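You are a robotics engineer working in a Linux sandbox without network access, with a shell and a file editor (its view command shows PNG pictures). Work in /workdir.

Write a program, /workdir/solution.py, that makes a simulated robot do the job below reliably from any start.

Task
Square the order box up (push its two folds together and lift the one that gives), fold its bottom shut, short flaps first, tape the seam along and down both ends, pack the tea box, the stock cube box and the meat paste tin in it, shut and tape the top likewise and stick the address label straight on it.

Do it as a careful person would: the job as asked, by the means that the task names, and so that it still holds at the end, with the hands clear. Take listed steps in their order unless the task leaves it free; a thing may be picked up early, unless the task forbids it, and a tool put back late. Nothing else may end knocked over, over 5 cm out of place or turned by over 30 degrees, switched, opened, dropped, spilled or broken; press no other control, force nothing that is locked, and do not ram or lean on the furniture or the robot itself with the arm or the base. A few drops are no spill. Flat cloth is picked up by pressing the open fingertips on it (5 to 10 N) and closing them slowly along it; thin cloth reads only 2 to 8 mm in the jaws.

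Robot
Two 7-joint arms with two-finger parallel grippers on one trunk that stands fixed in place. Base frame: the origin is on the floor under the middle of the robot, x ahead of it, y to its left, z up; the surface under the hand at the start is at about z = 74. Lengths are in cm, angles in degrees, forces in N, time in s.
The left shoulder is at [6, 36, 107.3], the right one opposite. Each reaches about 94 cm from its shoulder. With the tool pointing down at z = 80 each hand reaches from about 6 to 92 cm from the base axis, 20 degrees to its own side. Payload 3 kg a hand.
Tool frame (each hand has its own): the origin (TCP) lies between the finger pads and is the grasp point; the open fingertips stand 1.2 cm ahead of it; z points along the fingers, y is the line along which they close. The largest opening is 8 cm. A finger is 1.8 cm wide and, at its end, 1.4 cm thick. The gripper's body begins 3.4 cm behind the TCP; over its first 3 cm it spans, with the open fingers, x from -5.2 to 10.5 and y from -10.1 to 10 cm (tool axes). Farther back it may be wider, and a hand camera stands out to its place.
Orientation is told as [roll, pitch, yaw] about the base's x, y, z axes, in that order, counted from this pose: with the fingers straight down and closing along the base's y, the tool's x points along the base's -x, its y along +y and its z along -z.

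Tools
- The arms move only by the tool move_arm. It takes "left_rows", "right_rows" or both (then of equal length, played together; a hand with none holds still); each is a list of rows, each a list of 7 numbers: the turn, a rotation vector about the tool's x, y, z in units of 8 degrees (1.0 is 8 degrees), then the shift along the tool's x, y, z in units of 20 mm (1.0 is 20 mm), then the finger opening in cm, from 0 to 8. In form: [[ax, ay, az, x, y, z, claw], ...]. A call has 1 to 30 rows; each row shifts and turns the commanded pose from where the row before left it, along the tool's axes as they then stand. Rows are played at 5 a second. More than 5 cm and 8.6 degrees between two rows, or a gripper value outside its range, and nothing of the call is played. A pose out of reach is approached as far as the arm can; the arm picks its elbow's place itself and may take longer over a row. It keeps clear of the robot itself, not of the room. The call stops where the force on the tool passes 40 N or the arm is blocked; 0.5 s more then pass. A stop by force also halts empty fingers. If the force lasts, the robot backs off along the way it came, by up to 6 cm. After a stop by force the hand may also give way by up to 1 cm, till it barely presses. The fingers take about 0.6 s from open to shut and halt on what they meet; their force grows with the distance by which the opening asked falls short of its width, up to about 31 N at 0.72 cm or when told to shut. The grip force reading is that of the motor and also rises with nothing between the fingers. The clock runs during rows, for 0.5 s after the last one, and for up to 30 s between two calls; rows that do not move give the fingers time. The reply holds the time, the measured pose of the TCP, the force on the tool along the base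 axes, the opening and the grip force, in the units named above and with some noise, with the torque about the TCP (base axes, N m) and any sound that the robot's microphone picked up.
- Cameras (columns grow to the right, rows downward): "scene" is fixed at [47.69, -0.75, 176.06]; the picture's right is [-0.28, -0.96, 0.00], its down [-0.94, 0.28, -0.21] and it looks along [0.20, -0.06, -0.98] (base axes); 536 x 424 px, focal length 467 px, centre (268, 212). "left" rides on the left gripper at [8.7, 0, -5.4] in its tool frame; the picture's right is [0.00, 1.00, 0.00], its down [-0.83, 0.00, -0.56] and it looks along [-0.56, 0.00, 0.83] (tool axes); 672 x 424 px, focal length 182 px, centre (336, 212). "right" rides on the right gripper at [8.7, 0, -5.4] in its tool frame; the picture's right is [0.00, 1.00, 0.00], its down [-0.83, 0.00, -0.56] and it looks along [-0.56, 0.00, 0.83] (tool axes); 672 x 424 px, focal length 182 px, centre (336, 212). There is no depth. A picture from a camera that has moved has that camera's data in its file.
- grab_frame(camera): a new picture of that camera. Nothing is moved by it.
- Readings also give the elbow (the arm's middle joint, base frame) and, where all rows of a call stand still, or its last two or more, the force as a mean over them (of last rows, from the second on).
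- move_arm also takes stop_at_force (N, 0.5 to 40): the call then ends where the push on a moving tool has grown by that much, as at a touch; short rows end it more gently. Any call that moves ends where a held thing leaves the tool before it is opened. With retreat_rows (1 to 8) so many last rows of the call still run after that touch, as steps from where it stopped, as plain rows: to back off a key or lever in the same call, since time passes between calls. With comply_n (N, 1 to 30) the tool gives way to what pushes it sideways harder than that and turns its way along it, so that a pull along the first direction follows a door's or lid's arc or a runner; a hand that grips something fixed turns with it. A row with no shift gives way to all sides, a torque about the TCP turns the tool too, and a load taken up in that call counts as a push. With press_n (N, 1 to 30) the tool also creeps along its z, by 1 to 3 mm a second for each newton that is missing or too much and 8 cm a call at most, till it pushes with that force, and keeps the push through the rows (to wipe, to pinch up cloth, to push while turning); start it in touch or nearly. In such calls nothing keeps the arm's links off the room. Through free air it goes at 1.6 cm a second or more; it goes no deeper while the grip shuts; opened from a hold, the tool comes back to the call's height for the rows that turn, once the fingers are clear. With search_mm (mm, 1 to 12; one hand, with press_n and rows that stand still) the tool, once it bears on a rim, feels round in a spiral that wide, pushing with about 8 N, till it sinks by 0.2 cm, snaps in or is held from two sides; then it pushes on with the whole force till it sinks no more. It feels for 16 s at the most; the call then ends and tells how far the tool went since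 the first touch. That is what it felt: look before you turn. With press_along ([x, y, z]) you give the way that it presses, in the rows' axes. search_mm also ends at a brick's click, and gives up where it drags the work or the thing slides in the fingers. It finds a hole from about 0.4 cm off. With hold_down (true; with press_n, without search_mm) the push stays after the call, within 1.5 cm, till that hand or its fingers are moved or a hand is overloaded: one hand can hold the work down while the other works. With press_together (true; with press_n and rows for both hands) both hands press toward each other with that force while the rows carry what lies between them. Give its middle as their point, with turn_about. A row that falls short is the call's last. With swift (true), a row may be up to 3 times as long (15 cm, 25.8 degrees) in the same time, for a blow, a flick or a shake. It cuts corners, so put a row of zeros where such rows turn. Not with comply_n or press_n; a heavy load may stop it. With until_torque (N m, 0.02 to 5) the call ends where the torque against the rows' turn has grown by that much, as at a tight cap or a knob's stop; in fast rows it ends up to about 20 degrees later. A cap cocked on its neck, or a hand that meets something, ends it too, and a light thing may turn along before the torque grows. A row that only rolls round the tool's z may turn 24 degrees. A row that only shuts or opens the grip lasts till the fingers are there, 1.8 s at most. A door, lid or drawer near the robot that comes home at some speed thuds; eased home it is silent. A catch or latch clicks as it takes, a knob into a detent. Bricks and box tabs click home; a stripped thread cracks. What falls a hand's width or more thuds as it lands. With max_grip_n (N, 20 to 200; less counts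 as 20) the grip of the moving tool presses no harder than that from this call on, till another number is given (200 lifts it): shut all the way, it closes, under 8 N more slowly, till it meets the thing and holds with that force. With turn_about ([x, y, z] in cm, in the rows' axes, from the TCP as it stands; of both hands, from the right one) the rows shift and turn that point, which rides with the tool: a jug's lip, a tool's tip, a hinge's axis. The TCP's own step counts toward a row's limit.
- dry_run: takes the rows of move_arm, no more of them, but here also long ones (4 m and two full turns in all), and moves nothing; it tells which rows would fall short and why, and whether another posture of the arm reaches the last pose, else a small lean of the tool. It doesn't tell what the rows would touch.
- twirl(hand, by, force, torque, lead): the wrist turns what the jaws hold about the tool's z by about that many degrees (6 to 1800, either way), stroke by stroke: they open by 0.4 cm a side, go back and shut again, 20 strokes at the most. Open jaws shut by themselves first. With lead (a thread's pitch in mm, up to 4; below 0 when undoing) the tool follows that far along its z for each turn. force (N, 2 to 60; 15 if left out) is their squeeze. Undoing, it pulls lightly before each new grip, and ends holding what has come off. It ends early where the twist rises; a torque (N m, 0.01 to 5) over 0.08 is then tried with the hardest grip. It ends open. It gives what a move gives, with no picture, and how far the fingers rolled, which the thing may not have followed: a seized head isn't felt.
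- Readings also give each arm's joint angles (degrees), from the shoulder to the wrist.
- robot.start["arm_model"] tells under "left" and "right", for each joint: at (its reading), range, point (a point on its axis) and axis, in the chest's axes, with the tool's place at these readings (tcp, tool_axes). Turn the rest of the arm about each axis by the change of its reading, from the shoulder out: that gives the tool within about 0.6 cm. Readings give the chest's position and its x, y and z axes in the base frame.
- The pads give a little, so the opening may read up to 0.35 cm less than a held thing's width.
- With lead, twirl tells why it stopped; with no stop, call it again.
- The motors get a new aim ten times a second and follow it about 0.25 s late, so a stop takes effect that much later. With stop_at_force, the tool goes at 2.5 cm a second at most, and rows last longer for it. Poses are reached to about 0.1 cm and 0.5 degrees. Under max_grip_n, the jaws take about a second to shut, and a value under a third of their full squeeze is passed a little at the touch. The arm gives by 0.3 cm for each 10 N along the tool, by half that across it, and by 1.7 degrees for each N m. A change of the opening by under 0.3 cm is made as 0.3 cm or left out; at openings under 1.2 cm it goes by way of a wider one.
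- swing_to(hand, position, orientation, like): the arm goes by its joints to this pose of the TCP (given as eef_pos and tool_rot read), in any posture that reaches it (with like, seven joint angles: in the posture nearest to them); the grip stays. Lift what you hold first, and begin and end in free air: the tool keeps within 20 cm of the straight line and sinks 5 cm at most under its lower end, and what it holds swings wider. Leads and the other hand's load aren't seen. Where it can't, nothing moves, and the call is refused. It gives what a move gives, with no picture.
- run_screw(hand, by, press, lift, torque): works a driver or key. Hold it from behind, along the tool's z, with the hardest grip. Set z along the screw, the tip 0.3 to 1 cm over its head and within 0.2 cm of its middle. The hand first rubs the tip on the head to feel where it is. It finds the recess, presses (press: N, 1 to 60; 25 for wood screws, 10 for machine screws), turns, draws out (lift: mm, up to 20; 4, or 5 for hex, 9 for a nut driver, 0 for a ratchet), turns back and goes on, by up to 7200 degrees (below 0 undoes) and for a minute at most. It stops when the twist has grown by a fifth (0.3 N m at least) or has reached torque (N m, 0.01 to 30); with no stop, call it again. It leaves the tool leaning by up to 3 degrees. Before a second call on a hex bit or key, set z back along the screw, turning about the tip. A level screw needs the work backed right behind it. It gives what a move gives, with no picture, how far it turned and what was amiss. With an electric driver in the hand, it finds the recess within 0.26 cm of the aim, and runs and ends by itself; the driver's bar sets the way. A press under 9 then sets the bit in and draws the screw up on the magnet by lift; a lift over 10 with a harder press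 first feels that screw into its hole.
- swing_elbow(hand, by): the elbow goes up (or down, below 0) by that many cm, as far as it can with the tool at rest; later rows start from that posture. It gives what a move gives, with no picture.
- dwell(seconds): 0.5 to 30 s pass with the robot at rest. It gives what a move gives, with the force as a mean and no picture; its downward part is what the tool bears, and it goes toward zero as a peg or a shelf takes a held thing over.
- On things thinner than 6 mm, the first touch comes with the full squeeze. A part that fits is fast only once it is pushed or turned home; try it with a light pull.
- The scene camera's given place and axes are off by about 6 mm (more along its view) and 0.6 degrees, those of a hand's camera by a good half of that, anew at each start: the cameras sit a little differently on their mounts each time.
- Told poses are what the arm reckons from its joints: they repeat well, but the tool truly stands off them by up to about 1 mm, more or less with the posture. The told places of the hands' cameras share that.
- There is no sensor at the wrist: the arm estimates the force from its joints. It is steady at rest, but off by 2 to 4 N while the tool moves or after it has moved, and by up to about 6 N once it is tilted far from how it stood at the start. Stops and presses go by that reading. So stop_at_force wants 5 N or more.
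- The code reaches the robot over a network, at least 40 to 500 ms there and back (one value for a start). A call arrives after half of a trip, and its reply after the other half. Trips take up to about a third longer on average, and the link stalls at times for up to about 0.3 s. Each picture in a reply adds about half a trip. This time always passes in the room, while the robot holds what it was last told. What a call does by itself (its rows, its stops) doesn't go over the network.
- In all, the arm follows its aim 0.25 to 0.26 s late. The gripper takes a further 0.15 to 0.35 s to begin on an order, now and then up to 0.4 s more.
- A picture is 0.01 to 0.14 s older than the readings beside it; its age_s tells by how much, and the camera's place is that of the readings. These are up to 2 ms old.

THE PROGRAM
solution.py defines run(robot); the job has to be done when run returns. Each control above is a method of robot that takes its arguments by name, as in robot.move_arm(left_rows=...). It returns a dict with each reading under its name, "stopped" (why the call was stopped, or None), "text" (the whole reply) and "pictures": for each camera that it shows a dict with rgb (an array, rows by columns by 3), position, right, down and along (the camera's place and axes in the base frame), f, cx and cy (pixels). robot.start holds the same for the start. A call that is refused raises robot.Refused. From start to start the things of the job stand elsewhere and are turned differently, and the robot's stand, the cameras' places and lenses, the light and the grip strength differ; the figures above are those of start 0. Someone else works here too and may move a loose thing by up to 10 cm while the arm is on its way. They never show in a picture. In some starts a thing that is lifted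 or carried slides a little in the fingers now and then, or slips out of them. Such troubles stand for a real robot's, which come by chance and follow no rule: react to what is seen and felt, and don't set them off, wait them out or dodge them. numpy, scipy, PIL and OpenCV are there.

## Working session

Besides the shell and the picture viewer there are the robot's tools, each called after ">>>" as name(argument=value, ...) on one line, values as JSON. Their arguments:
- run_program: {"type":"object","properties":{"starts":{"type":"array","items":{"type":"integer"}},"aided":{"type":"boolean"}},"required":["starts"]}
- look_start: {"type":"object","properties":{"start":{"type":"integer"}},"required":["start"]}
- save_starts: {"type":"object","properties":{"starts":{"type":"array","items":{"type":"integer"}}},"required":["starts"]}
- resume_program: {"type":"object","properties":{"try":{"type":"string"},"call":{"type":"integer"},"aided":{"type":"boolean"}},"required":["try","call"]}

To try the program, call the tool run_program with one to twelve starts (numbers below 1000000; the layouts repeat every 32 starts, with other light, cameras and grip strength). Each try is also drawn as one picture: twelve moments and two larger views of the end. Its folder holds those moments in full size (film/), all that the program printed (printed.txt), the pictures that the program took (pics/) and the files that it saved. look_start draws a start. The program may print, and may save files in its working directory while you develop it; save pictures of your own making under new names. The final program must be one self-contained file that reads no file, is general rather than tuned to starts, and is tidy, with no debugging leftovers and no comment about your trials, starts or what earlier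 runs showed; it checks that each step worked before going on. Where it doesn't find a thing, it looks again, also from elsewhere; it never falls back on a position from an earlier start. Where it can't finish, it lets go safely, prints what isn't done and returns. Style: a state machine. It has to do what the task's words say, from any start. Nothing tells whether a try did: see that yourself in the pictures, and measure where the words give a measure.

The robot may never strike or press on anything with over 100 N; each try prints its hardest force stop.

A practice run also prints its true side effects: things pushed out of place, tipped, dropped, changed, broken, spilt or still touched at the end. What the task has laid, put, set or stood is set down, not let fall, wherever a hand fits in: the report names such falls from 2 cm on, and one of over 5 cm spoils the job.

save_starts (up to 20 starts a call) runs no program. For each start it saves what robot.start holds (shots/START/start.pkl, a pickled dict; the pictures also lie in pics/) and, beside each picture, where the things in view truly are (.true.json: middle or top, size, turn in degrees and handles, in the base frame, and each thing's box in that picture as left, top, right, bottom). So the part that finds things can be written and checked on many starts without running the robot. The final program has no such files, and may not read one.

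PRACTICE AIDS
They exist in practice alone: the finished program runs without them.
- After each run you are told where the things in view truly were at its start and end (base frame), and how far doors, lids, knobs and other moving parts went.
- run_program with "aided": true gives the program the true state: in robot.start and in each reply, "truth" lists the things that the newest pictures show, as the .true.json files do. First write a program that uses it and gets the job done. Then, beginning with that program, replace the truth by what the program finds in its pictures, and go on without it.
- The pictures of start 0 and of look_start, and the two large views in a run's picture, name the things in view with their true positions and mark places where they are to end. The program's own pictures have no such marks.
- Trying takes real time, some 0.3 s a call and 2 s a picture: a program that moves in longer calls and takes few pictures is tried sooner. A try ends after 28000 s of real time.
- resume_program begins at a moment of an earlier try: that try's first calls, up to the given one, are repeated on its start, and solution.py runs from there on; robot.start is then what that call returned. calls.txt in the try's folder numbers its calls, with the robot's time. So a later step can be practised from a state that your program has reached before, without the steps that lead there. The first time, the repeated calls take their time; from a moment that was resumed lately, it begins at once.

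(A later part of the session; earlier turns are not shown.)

```bash
cd /workdir; ls; wc -l src/*.py
```

```text
c_job_old.py
cal.py
cal2.py
chk.py
chk2.py
col.py
crop.py
data.py
drops.py
e.py
e0.py
e_square.py
ed.py
edges.json
ev.py
ev1.py
ev2.py
ev3.py
ev4.py
ev5.py
eve.py
evt.py
far.py
goods.py
ib2.py
inbox.py
inhand.py
k1.py
k2.py
k3.py
k4.py
k5.py
k6.py
k7.py
k8.py
kin.py
lay.py
lg.sh
lib0.py
lib1.py
mc.py
mk.py
mont.py
nw.py
pics
pl.sh
pos.py
qq.py
rect.py
rf.py
runs
rv.py
shots
solution.py
src
st1.py
start0
t.py
t1.py
t2.py
tab.py
tab2.py
tgun.py
v
vis.py
wall.py
zoom.py
   276 src/a_base.py
     8 src/b_stub.py
   408 src/b_vision.py
  1161 src/c_job.py
   170 src/d_dev.py
  2023 total
```

```bash
cd /workdir; cat src/a_base.py
```

```text
"""Erect, fill, tape and label the order box with two arms.

The job is a state machine (class Job). Each state looks with the hand cameras,
acts, checks the result and names the next state.

A pose is a pair (position, axes): the TCP in the base frame and a matrix whose
columns are the tool's x, y and z. Lengths are in cm, angles in degrees.
"""
from collections import Counter
from contextlib import suppress
from dataclasses import dataclass, replace
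from functools import partial
from itertools import combinations, islice, product, takewhile

import cv2
import numpy as np
from numpy.lib.stride_tricks import sliding_window_view
from scipy.ndimage import map_coordinates
from scipy.optimize import least_squares
from scipy.spatial.transform import Rotation

X, Y, Z = np.eye(3)
TABLE = 74.0
SIDE = {'left': 1, 'right': -1}
SHOULDER = {hand: np.array([6.0, 36.0 * side, 107.3]) for hand, side in SIDE.items()}
TOOL_DOWN = np.diag([-1.0, 1.0, -1.0])
FINGER_WIDTH = 1.8
PLAIN_POSTURE = [0, -22, 10, 138, 0, 45, 15]

# The order box.
LENGTH, WIDTH, WALL, FLAP, BOARD = 24.0, 17.0, 10.1, 8.5, 0.35
HALF_LENGTH, HALF_WIDTH = LENGTH / 2 + BOARD, WIDTH / 2 + BOARD
TUBE = WALL + 2 * FLAP

# The tape gun: its roller in the tool frame of the hand that holds it.
ROLLER, ROLLER_RADIUS = np.array([-17.25, -3.3, 0.0]), 1.25
HANDLE_WIDTH, HANDLE_HEIGHT = 2.2, 2.9
TAIL = 6.1  # how far down each end of the box the roller goes
PLATE_OVERHANG = 2.4  # when the gun lies on its other side, its plate covers that much more of the handle


class Setback(Exception):
    """A step has not worked. The job goes on from the state back_to, or else tries the same one again."""

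    def __init__(self, trouble, back_to=None):
        super().__init__(trouble)
        self.back_to = back_to


def check(condition, trouble, back_to=None):
    if not condition:
        raise Setback(trouble, back_to)


# ---------------------------------------------------------------- geometry

def sind(angle):
    return np.sin(np.radians(angle))


def cosd(angle):
    return np.cos(np.radians(angle))


def unit(vector):
    return np.asarray(vector, float) / np.linalg.norm(vector)


def heading(angle):
    return np.array([cosd(angle), sind(angle), 0.0])


def bearing(vector):
    return np.degrees(np.arctan2(vector[1], vector[0]))


def wrap(angle, period=360):
    return (angle + period / 2) % period - period / 2


def rot(axis, angle):
    return Rotation.from_rotvec(unit(axis) * np.radians(angle)).as_matrix()


def axes(z, x):
    """Tool axes with the fingers along z and the camera's side toward x."""
    z = unit(z)
    x = unit(x - z * (x @ z))
    return np.column_stack([x, np.cross(z, x), z])


def placing(tool_point, point, tool_axes):
    """The pose that brings a point of the tool to a point of the room."""
    return point - tool_axes @ np.asarray(tool_point, float), tool_axes


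def shifted(pose, shift):
    return pose[0] + shift, pose[1]


def turn_between(start, end):
    return Rotation.from_matrix(start.T @ end).as_rotvec()


@dataclass
class Spot:
    """A place on the table with a direction."""
    x: float
    y: float
    yaw: float
    fallen: bool = False  # what is there lies on another side than it should

    @property
    def centre(self):
        return np.array([self.x, self.y, TABLE])

    @property
    def along(self):
        return heading(self.yaw)

    @property
    def across(self):
        return heading(self.yaw + 90)

    def point(self, along=0.0, across=0.0, up=0.0):
        return self.centre + along * self.along + across * self.across + up * Z

    def moved(self, along=0.0, across=0.0):
        return Spot(*self.point(along, across)[:2], self.yaw)

    def toward(self, other, share):
        return Spot(*np.array([1 - share, share]) @ [(spot.x, spot.y, spot.yaw) for spot in (self, other)])

    def distance(self, other):
        return np.hypot(self.x - other.x, self.y - other.y)


# ------------------------------------------------------------------ motion

class Arms:
    """Turns paths of poses into rows and keeps the latest readings."""

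    def __init__(self, robot):
        self.robot = robot
        self.reading = robot.start
        self.claw = {hand: 8.0 for hand in SIDE}
        self.aim = {hand: self.pose(hand) for hand in SIDE}
        self.heard = ''

    def pose(self, hand):
        turn = Rotation.from_euler('xyz', self.reading[hand + '_tool_rot'], degrees=True)
        return np.array(self.reading[hand + '_eef_pos'], float), turn.as_matrix() @ TOOL_DOWN

    def point(self, hand, tool_point):
        position, tool_axes = self.pose(hand)
        return position + tool_axes @ tool_point

    def force(self, hand):
        return np.array(self.reading[hand + '_wrist_force'], float)

    def squeeze(self, leftward):
        """How hard the two hands push toward each other."""
        return (self.force('left') - self.force('right')) @ leftward / 2

    def width(self, hand):
        return self.reading[hand + '_width']

    def grip_force(self, hand):
        return self.reading[hand + '_grasp_force']

    def sync(self, *hands):
        for hand in hands:
            self.aim[hand] = self.pose(hand)

    def rows(self, hand, poses):
        rows, (position, tool_axes) = [], self.aim[hand]
        for next_position, next_axes in poses:
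            turn = np.degrees(turn_between(tool_axes, next_axes)) / 8
            shift = tool_axes.T @ (next_position - position) / 2
            rows.append([*turn.tolist(), *shift.tolist(), float(self.claw[hand])])
            position, tool_axes = next_position, next_axes
        return rows

    def subdivide(self, path, step, turn, pivot):
        """One pose a row for each hand. The tool's point pivot goes in straight lines."""
        fine = {hand: [] for hand in path[0]}
        last = self.aim
        for poses in path:
            starts = {hand: last[hand][0] + last[hand][1] @ pivot for hand in fine}
            shifts = {hand: poses[hand][0] + poses[hand][1] @ pivot - starts[hand] for hand in fine}
            turns = {hand: turn_between(last[hand][1], poses[hand][1]) for hand in fine}
            count = int(np.ceil(max(max(np.linalg.norm(shifts[hand]) / step,
                                        np.degrees(np.linalg.norm(turns[hand])) / turn, 0.5)
                                    for hand in fine) - 1e-6))
            for hand, k in product(fine, np.arange(1, count + 1) / count):
                tool_axes = last[hand][1] @ Rotation.from_rotvec(k * turns[hand]).as_matrix()
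                fine[hand].append(placing(pivot, starts[hand] + k * shifts[hand], tool_axes))
            last = poses
        return fine

    def move(self, path, step=4.5, turn=8.0, claw=None, pivot=np.zeros(3), **options):
        """Play a list of {hand: pose}, at most step cm and turn degrees a row. False if stopped."""
        fine = self.subdivide(path, step, turn, pivot)
        if claw is not None:
            self.claw.update(dict.fromkeys(fine, claw))
        self.heard = ''
        for first in range(0, len(next(iter(fine.values()))), 30):
            part = {hand: poses[first:first + 30] for hand, poses in fine.items()}
            rows = {hand + '_rows': self.rows(hand, poses) for hand, poses in part.items()}
            self.reading = self.robot.move_arm(**rows, **options)
            self.heard += ' '.join(line for line in self.reading['text'].splitlines() if line.startswith('heard'))
            self.aim = {**self.aim, **{hand: poses[-1] for hand, poses in part.items()}}
            short = any(np.linalg.norm(self.pose(hand)[0] - self.aim[hand][0]) > 2.0 for hand in part)
            if self.reading['stopped'] or short:
                self.sync(*part)
                return False
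        return True

    def go(self, hand, *poses, **options):
        return self.move([{hand: pose} for pose in poses], **options)

    def shift(self, shifts, **options):
        return self.move([{hand: shifted(self.aim[hand], by) for hand, by in shifts.items()}], **options)

    def travel(self, path, **options):
        """A move through free air, which has to arrive."""
        self.sync(*path[0])
        check(self.move(path, **options), self.reading['stopped'] or 'an arm did not reach its place')
        if any(self.lags(hand) for hand in path[0]):
            self.sync(*path[0])
            self.move(path[-1:])

    def lags(self, hand):
        (position, tool_axes), aim = self.pose(hand), self.aim[hand]
        return np.linalg.norm(position - aim[0]) > 0.25 or np.linalg.norm(turn_between(tool_axes, aim[1])) > 0.015

    def swing(self, hand, pose):
        """Go to a pose by the joints, into the plain posture."""
        turn = Rotation.from_matrix(pose[1] @ TOOL_DOWN).as_euler('xyz', degrees=True)
        self.reading = self.robot.swing_to(hand=hand, position=pose[0].tolist(), orientation=turn.tolist(),
                                           like=PLAIN_POSTURE)
        self.sync(hand)

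    def cruise(self, path, **options):
        """A move high above the work. An arm that has wound itself up on the way swings on to the last pose."""
        self.sync(*path[0])
        self.move(path, **options)
        check(not self.reading['stopped'], self.reading['stopped'])
        for hand, pose in path[-1].items():
            if np.linalg.norm(self.pose(hand)[0] - pose[0]) > 2:
                self.swing(hand, pose)
            elif np.abs(self.reading[hand + '_joint angles'][0:5:2]).max() > 75:
                with suppress(self.robot.Refused):
                    self.swing(hand, pose)

    def raise_elbow(self, hand):
        """Stand the forearm up over the wrist, where it keeps off what is beside the hand."""
        self.reading = self.robot.swing_elbow(hand=hand, by=20)

    def grip(self, hand, opening, **options):
        self.go(hand, self.aim[hand], self.aim[hand], claw=opening, **options)
        return self.width(hand)

    def pressing(self, hand, direction, force, unloaded):
        """The options for a move that presses that way with so much more force than unloaded."""
        return {'press_n': float(np.clip(force - unloaded @ direction, 1, 30)),
                'press_along': (self.aim[hand][1].T @ direction).tolist()}

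    def bear_down(self, hand, force, unloaded):
        """From a touch, or nearly, press down with so much more force than unloaded. False if nothing bears it."""
        for _ in range(10):
            missing = force - (self.force(hand) - unloaded)[2]
            if missing < 2:
                return True
            self.shift({hand: -np.clip(missing / 40, 0.08, 0.3) * Z})
        return False
```

```bash
cd /workdir; sed -n 1,420p src/c_job.py
```

```text
# --------------------------------------------------------------- clearance

def wrist_of(pose):
    return pose[0] - 20.7 * pose[1][:, 2]


def hand_outline(hand, pose, opening):
    """Points on the outside of a gripper and of the wrist's housing, which faces the elbow."""
    body = product((-2.2, 2.2), np.linspace(-10, 10, 9), (-3.4, -10, -12.5, -15))
    block = product((-5.2,), (-1.5, 1.5), (-4.6, -8))
    camera = product((6, 8, 10.5), (-1.5, 1.5), (-4.6, -7.5))
    fingers = product((-0.9, 0.9), np.outer((-1, 1), (opening / 2, opening / 2 + 1.4)).ravel(), (1.2,))
    gripper = np.vstack([*body, *block, *camera, *fingers, sheet(circle(5), -14), sheet(circle(5), -20)])
    housing = np.vstack([sheet(circle(5.5, 8.8), side) for side in (-5, 2, 9.5)])[:, (0, 2, 1)]
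    wrist_axes = axes(pose[1][:, 2], (SHOULDER[hand] - wrist_of(pose)) / 2 + 22 * Z)
    return np.vstack([pose[0] + gripper @ pose[1].T, wrist_of(pose) + housing @ wrist_axes.T])


def footprint(spot, length, width):
    return np.array([spot.point(a * length / 2, b * width / 2, 1) for a, b in product(np.linspace(-1, 1, 5), repeat=2)])


def blocks_of(name, spot):
    blocks = np.array(BLOCKS[name])
    if not spot.fallen:
        return blocks
    return blocks[:, (0, 2, 1, 3, 4)] if name in GOODS else blocks * (1, 1, 1, 1, -1)


def clearance(points, spot, blocks):
    """How far the points keep from blocks that stand on the table; below 0 inside one."""
    blocks = np.array(blocks, float)
    local = (np.atleast_2d(points) - spot.centre) @ np.column_stack([spot.along, spot.across, Z])
    excess = np.abs(local[:, None] - sheet(blocks[:, 3:], 0)) - blocks[:, :3] * (0.5, 0.5, 1)
    return np.min(np.linalg.norm(np.maximum(excess, 0), axis=2) + np.minimum(excess.max(axis=2), 0))


def spare_reach(hand, pose):
    """How much farther the arm could stretch."""
    offset = (SHOULDER[hand] - wrist_of(pose)) @ pose[1]
    return 70.5 - np.hypot(offset[2], np.linalg.norm(offset[:2]) - 8.8)


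def pointing_down(swing, tilt=0.0):
    """Tool axes with the camera swung round from the robot's side and lowered by tilt."""
    return rot(Z, swing) @ TOOL_DOWN @ rot(Y, -tilt)


# --------------------------------------------------------------------- job

@dataclass(frozen=True)
class Clamp:
    """Both hands' fingertips against opposite walls of the box. They slide if they lean much."""
    spot: Spot      # under the point between the hands
    half: float     # from that point to the walls
    height: float
    rolls: tuple    # of the left and the right hand, from the camera pointing up
    gap: float = 0.0
    turn: float = 0.0

    TIP = np.array([0.9, 0.0, 1.2])
    LEAN = 12

    def but(self, **changes):
        return replace(self, **changes)

    def poses(self, *gaps):
        across, poses = self.spot.across, {}
        for (hand, side), roll, gap in zip(SIDE.items(), self.rolls, gaps or [self.gap] * 2):
            tool_axes = rot(across, roll + self.turn) @ axes(-side * across * cosd(self.LEAN) - Z * sind(self.LEAN), Z)
            poses[hand] = placing(self.TIP, self.spot.point(0, side * (self.half + gap), self.height), tool_axes)
        return poses


@dataclass(frozen=True)
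class Stowage:
    """How one of the goods is held and where it goes on the floor of the box."""
    hand: str           # its camera points to the long wall on its own side
    place: tuple        # the middle of the thing, along and across the box
    overhang: float     # how far that lies from the TCP toward the camera
    grip_height: float  # the TCP above its underside
    tilt: float = 0.0   # of the hand alone, toward its camera
    lean: float = 0.0   # of hand and thing, away from the robot
    spare: float = 0.0  # left under it, so that the fingers keep off its neighbour


# The hand all but fills the box, and the short flaps sweep its ends when they are
# creased. So the goods go in near the middle, the lowest first.
STOWAGE = {
    'stock cube box': Stowage('right', (-3.8, -0.1), 2.3, 2.1, lean=20.0),
    'meat paste tin': Stowage('right', (1.45, 5.2), -0.7, 3.3, tilt=16.0),
    'tea box': Stowage('left', (2.05, -3.1), -0.45, 3.7, lean=-8.0, spare=0.7),
}

# Where the left hand goes to calibrate its camera (x, y, height, swing, tilt); the right one mirrors it.
SURVEY = [(50, 24, 29, 0, 40), (62, 38, 30, 25, 5), (66, 26, 28, -30, -5), (68, 32, 30, -85, 15), (60, 30, 30, -45, 25),
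          (58, 20, 38, 10, 5)]

# Where the hands go to look at the work: x, to either side of the box, height and tilt.
VIEWPOINTS = [(49, 22, 39, 20), (56, 34, 38, 12), (44, 17, 44, 22)]

# The shapes that the box goes through, each with the state that takes it on from there.
STAGES = {'flat': 'square', 'lying': 'stand_on_end', 'open': 'fold_short_flaps', 'short flaps shut': 'fold_long_flaps',
          'long flaps ajar': 'tape', 'shut': 'inspect_tape'}

NO_SLIP = np.zeros(3), np.eye(3)

# Ever harder tries to cut the tape: how far the roller goes toward the wall and up, and the gun's tilt.
CUTTING = [(0.1, 0, 46), (0.25, 0, 41), (0.45, 0.2, 40), (0.65, 0.5, 39), (0.85, 0.8, 37), (1, 1.1, 34)]

STEPS = ['square the box up', 'fold the bottom shut', 'tape the bottom', 'pack the goods',
         'fold the top shut', 'tape the top', 'stick the label on']


class Job:
    """The state machine. Each state is a method that returns the next one."""

    VISITS = 10  # to one state, at one stage of the job

    def __init__(self, robot):
        self.arms = Arms(robot)
        self.cameras = Cameras(robot)
        self.box = Spot(65, -8, 0)  # until it has been seen: in front of the robot
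        self.table_edge = None
        self.blank = None           # where it lay flat: that much of the table is free
        self.bench = None           # where it is worked on
        self.things = {}
        self.bumps = Counter()      # how often a hand has met something on its way to each
        self.handled = set()        # the things that have been in the jaws
        self.gun_home = None
        self.gun_slip = NO_SLIP     # how the gun has shifted and turned in the jaws
        self.strips = Counter()     # of tape, on each end of the box
        self.upright = False
        self.packed = set()
        self.done = set()
        self.visits = Counter()

    def run(self, state='calibrate'):
        while state and self.visits[self.stage(state)] < self.VISITS:
            self.visits[self.stage(state)] += 1
            try:
                state = self.step(state)
            except (Setback, self.arms.robot.Refused) as trouble:
                print(f'{state}: {trouble}')
                self.withdraw()
                state = getattr(trouble, 'back_to', None) or state
        missing = [step for step in STEPS if step not in self.done] + ['put the tape gun back'] * bool(self.gun_home)
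        print('Not done: ' + ', '.join(missing) if missing else 'The order is packed, taped and labelled.')

    def stage(self, state):
        return state, self.end, len(self.packed)

    def step(self, state):
        return getattr(self, state)()

    def withdraw(self):
        """Let go and take the hands up. A state puts down what it carries before it fails."""
        for hand in SIDE:
            self.arms.sync(hand)
            self.arms.grip(hand, min(self.arms.width(hand) + 1.5, 8))
        self.rise(self.deck + 15)

    def rise(self, height, *hands):
        """Lift the hands straight up to at least that height over the table."""
        hands = hands or SIDE
        for _ in range(2):
            self.arms.sync(*hands)
            if self.arms.shift({hand: max(0, TABLE + height - self.arms.aim[hand][0][2]) * Z for hand in hands}):
                break

    def park(self, hand):
        self.arms.cruise([{hand: (np.array([42, 58 * SIDE[hand], TABLE + 40]), TOOL_DOWN)}])

    # ---- what is where

    @property
    def end(self):
        """The end of the box that is up."""
        return 'top' if self.upright else 'bottom'

    @property
    def deck(self):
        """The height of that end when it is shut."""
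        return 10.64 if self.upright else 18.87

    def seek(self, what, *ways_to_see):
        """Look with both hands, from one viewpoint after another, until one of the ways finds it in the views."""
        for see, (x, aside, up, tilt) in product(ways_to_see, VIEWPOINTS):
            self.arms.cruise([{hand: (np.array([x, self.box.y + side * aside, TABLE + up]), pointing_down(0, tilt))
                               for hand, side in SIDE.items()}], claw=8)
            found = see(self.cameras.look(*SIDE))
            if found:
                return found
        raise Setback(f'the {what} is not to be seen')

    def recognise(self, name, views, **how):
        """Look for it anywhere but in the middle of another thing."""
        return see_thing(views, name, lambda spot: self.room(spot.point(up=1), name) < -2, **how)

    def find_box(self, shape, *others):
        """Look at the box and at what is round it. If it has one of the other shapes, go to the state for that."""
        def see(views):
            for name, spot in self.things.items():
                self.things[name] = self.recognise(name, views, near=spot) or spot
            return next(filter(None, (see_box(views, (shape, *others), self.box.yaw + turn, self.deck)
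                                      for turn in (0, -60, 60))), None)

        seen, self.box = self.seek('box', see)
        check(seen == shape, f'the box is not as expected ({seen})', back_to=STAGES[seen])
        return self.box

    def check_box_stayed(self, shape):
        """A last look from where the hands are."""
        found = see_box(self.cameras.look(*SIDE), [shape], self.box.yaw, self.deck)
        check(not found or found[1].distance(self.box) < 1.5, 'the box has been moved')

    def find_thing(self, name):
        """Look for it round its last place, then all over the table."""
        places = [self.things[name], None] if name in self.things else [None]
        self.things[name] = self.seek(name, *[partial(self.recognise, name, near=near, anyhow=name in self.handled)
                                              for near in places])
        return self.things[name]

    def look_closely(self, hand, name):
        """Whether the thing has stayed where it was seen."""
        before = self.things[name]
        found = self.recognise(name, self.cameras.look(hand), near=before, sure=0.45)
        check(found, f'the {name} is not where it was')
        self.things[name] = found
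        return found.distance(before) < 1.5

    def room(self, points, *ignored):
        """How far the points keep from the things on the table."""
        return min((clearance(points, spot, blocks_of(name, spot)) for name, spot in self.things.items()
                    if name not in ignored), default=np.inf)

    def room_by_box(self, points, *ignored, box=None):
        block = (2 * HALF_LENGTH, 2 * HALF_WIDTH, self.deck + FLAP + 0.2, 0, 0)
        return min(self.room(points, *ignored), clearance(points, box or self.box, [block]) - 1)

    def box_can_go(self, goal):
        return all(self.room(footprint(self.box.toward(goal, share), 2 * HALF_LENGTH, 2 * HALF_WIDTH)) > 1
                   for share in (0.5, 1))

    # ---- getting to know the table

    def calibrate(self):
        views = []
        for x, y, up, swing, tilt in SURVEY:
            self.arms.travel([{hand: (np.array([x, side * y - 4, TABLE + up]), pointing_down(side * swing, tilt))
                               for hand, side in SIDE.items()}], claw=8)
            views += self.cameras.look(*SIDE)
        self.cameras.calibrate(views)
        self.table_edge = see_table_edge(views)
        return 'survey'

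    def survey(self):
        self.blank = self.find_box('flat')
        for name in LOOKS:
            self.find_thing(name)
        return 'square'

    # ---- squaring the box up

    @staticmethod
    def tube_clamp(tube):
        """The two pairs of fingertips stand at an angle, so only a square tube fits between them."""
        return Clamp(tube.moved(-1.2), HALF_LENGTH, 12.0, rolls=(-55, -25))

    @staticmethod
    def at_folds(blank, rest, shear, squeeze, lift=0.0, roll=None, lean=0.0, shift=0.0):
        """Finger sides at both folds. As the tube opens it slides to rest; sheared far over, it rolls on its edge."""
        spot = blank.toward(rest, ramp(shear, 25, 80))
        u, v = spot.along, spot.across
        if roll is None:
            roll = ramp(shear, 40, 80) * bearing((LENGTH + WIDTH * cosd(shear), WIDTH * sind(shear)))
            lean = max(0, shear - roll - 42)
        left = LENGTH * (v * cosd(roll) + Z * sind(roll))
        right = WIDTH * (-v * cosd(shear - roll) + Z * sind(shear - roll))
        edge = spot.point(0, -shift - (left + right) @ v / 2, BOARD + lift)
        gap = 0.25 * ramp(shear, 2, 90) - squeeze
        steep = shear - roll - lean
        dodge = max(0, 4.3 * sind(steep) - 5.8 * cosd(steep)) / sind(shear - roll)
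        return {'left': placing((-0.9, 0, 1.2), edge + left + (gap + dodge) * v, rot(u, -lean) @ axes(-Z, v)),
                'right': placing((-0.9, 0, 1.0), edge + right - gap * v, axes(-Z, -v))}

    def plan_squaring(self, blank):
        """Where to open the blank and where to leave the tube, so that both hands have room and reach."""
        def merit(plan):
            start, rest = plan
            tube = rest.moved(0, -6.5)
            clamping = self.tube_clamp(tube).but(height=10.7).poses(2, 5)
            opening = [self.at_folds(start, rest, shear, squeeze) for shear, squeeze in ((2, -0.8), (30, 0), (50, 0))]
            rooms = [min(self.room(hand_outline(hand, pose, 4.5)) for hand, pose in clamping.items()),
                     min(self.room(hand_outline('left', poses['left'], 4), *GOODS) for poses in opening)]
            reach = min(spare_reach(hand, poses[hand]) for hand, poses in product(SIDE, (clamping, opening[0])))
            return (sum(min(room - 1.2, 0) for room in rooms) + 0.3 * min(reach - 9, 0)
                    + 0.5 * min(self.room(footprint(tube, TUBE, 32)), 0) - 0.4 * (start is not blank)
                    - 0.03 * start.distance(blank) - 0.08 * rest.distance(start) - 0.04 * abs(rest.yaw - start.yaw))

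        def is_free(spot):
            near_edge = [spot.point(-TUBE / 2, across, 1) for across in range(-20, 21, 2)]
            return spot.x > max(54, self.table_edge + 5) and self.room(near_edge) > -0.5

        starts = [blank, *takewhile(is_free, (blank.moved(-back) for back in range(2, 17, 2)))]
        return max(((start, replace(start.moved(0, shift), yaw=start.yaw + turn))
                    for start, shift, turn in product(starts, range(0, 7, 2), range(-16, 17, 4))), key=merit)

    def slide(self, hand, touch, shift, force=7):
        """Put the fingertips down on a thing and draw it along the table."""
        arms = self.arms
        arms.travel([{hand: shifted(touch, 5 * Z)}], step=3)
        unloaded = arms.force(hand)
        arms.go(hand, shifted(touch, -0.4 * Z), step=0.3, stop_at_force=6)
        arms.sync(hand)
        arms.shift({hand: shift}, step=0.6, **arms.pressing(hand, -Z, force, unloaded))
        self.rise(self.deck + 13, hand)

    def square(self):
        """Push the folds together, lift the one that gives and bend it well past upright."""
        arms, blank = self.arms, self.find_box('flat', 'lying')
        start, rest = self.plan_squaring(blank)
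        if start is not blank:
            hand = 'left' if blank.y > 0 else 'right'
            touch = placing((0, 0, 1.2), blank.point(up=2 * BOARD), pointing_down(blank.yaw))
            arms.travel([{hand: shifted(touch, 20 * Z)}], claw=8)
            self.slide(hand, touch, start.centre - blank.centre)
            return 'square'
        hands = partial(self.at_folds, blank, rest)
        arms.travel([hands(2, 0, 22), hands(2, 2, 15)], claw=4)
        self.check_box_stayed('flat')

        # Coming down inside the folds and moving out nudges aside what lies too near them.
        arms.travel([hands(2, 2, 5)])
        check(arms.move([hands(2, 2, 1), hands(2, -0.8, 1), hands(2, -0.8)], step=0.5, stop_at_force=12),
              'the fingers met something on their way to the folds')
        unloaded = arms.squeeze(blank.across)
        arms.move([hands(2, 0.4), hands(7, 0.4), hands(7, 0.9)], step=0.2)
        check(arms.squeeze(blank.across) - unloaded > 6, 'the fingers found no folds to push')
        self.bend_over(hands)
        self.box = rest.moved(0, -6.5)
        return 'stand_on_end'

    def bend_over(self, hands):
        """Take the folds along their arcs and back, until the tube lies on its long wall again."""
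        arms, reached = self.arms, 7
        arcs = {shear: hands(shear, np.interp(shear, (7, 25), (0.9, 0.4)))
                for shear in (10, 14, 17, 21, *np.linspace(25, 131, 19))}
        # The tube topples if it is let go on its edge, so after a stop the hands go on from where they are.
        for _ in range(3):
            ahead = [poses for shear, poses in arcs.items() if shear > reached]
            if reached > 120 or arms.move(ahead, step=0.8 if reached < 10 else 0.4):
                break
            reached = min(arcs, key=lambda shear: sum(np.linalg.norm(arcs[shear][hand][0] - arms.pose(hand)[0])
                                                      for hand in SIDE))
        else:
            arms.move([poses for shear, poses in arcs.items() if reached / 2 < shear <= reached][::-1], step=0.8)
            raise Setback('the blank jammed')
        arms.move([hands(120, 0.4), hands(110, 0.4), hands(103, 0.4, roll=30, lean=31, shift=1),
                   hands(98, 0.4, roll=20, lean=36, shift=2), hands(92, 0.4, roll=10, lean=30, shift=3),
                   hands(86, 0.4, roll=4, lean=20, shift=3), hands(80, 0.4, roll=0, lean=10, shift=3)], step=1.2)
        arms.move([hands(80, -2, roll=0, lean=10, shift=3), hands(80, -3, 3, roll=0, shift=3)], step=0.5)
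        arms.move([{**hands(80, -6, 5, roll=0, shift=3), 'left': hands(80, -3, 17, roll=0, shift=3)['left']}])
        self.rise(26)

    def benches(self):
        """Places for the box, about where the blank lay."""
        xs = np.unique(np.maximum(np.arange(60, 68), self.table_edge + 8))
        ys = np.arange(min(self.blank.y - 12, -8), max(self.blank.y + 12, -6))
        return [Spot(x, y, -12) for x, y in product(xs, ys)]

    def choose_bench(self):
        """The roomiest of them that is far enough out for the right arm to tape the near end."""
        def merit(spot):
            room = min(self.room(spot.centre) - 17.5, self.room(spot.centre, *GOODS, 'tape gun') - 21)
            return min(room, 0) + 0.1 * min(room, 4) - 0.05 * abs(spot.y + 8) - 0.1 * abs(spot.x - 62)

        far_enough = [spot for spot in self.benches() if np.linalg.norm((spot.centre - SHOULDER['right'])[:2]) > 61.5]
        return max(far_enough, key=merit)

    def tighten(self, clamp, unloaded):
        """Close both hands on the box until they hold it."""
        while True:
            self.arms.move([clamp.poses()], step=0.4)
            missing = 11 - (self.arms.squeeze(clamp.spot.across) - unloaded)
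            if missing < 1.5:
                return clamp
            clamp = clamp.but(gap=clamp.gap - min(missing / 35, 0.3))
            check(clamp.gap > -1.4, 'the hands found no box between them')

    def quarter_turn(self, clamp, unloaded, spot, height):
        """Lift the box, turn its near side up, set it down and let go. Returns the open clamp."""
        arms = self.arms
        way = [clamp.but(spot=clamp.spot.toward(spot, turn / 90), height=22, turn=turn) for turn in range(0, 91, 15)]
        turned = arms.move([held.poses() for held in way], step=1.5)
        above, clamp = (way[-1], way[-1].but(height=height + 0.1)) if turned else (way[0], clamp)
        arms.move([above.poses(), clamp.but(height=clamp.height + 3).poses()], step=1.5)
        held = arms.squeeze(spot.across) - unloaded > 3
        arms.move([clamp.poses(), clamp.poses(), clamp.poses(2, 2)], step=0.4)
        check(turned and held, 'the box was not turned')
        return clamp.but(gap=2)

    def leave(self, clamp):
        self.arms.move([clamp.but(height=clamp.height + 6, gap=3).poses(), clamp.but(height=34, gap=8).poses()])

    def stand_on_end(self):
        """Clamp the tube between the hands and stand it up with its bottom flaps on top."""
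        arms, tube = self.arms, self.find_box('lying', 'flat', 'open')
        self.bench = self.choose_bench()
        clamp = self.tube_clamp(tube)
        hold, low = clamp.height, clamp.but(height=clamp.height - 1.3)
        arms.travel([clamp.but(height=29).poses(3, 6)], claw=4.5)
        check(arms.move([low.poses(2, 5)], step=2), 'a hand met something beside the tube')
        unloaded = arms.squeeze(tube.across)
        arms.move([low.poses(0.3, 2), clamp.but(height=hold - 0.4).poses(0, 0.8), clamp.poses(-0.2, -0.2)], step=0.4)
        clamp = self.tighten(clamp.but(height=hold + 0.3, gap=-0.4), unloaded)
        clamp = self.tighten(clamp.but(height=hold + 1.5), unloaded)
        spot = Spot(self.bench.x + hold - HALF_WIDTH, self.bench.y, 0)
```

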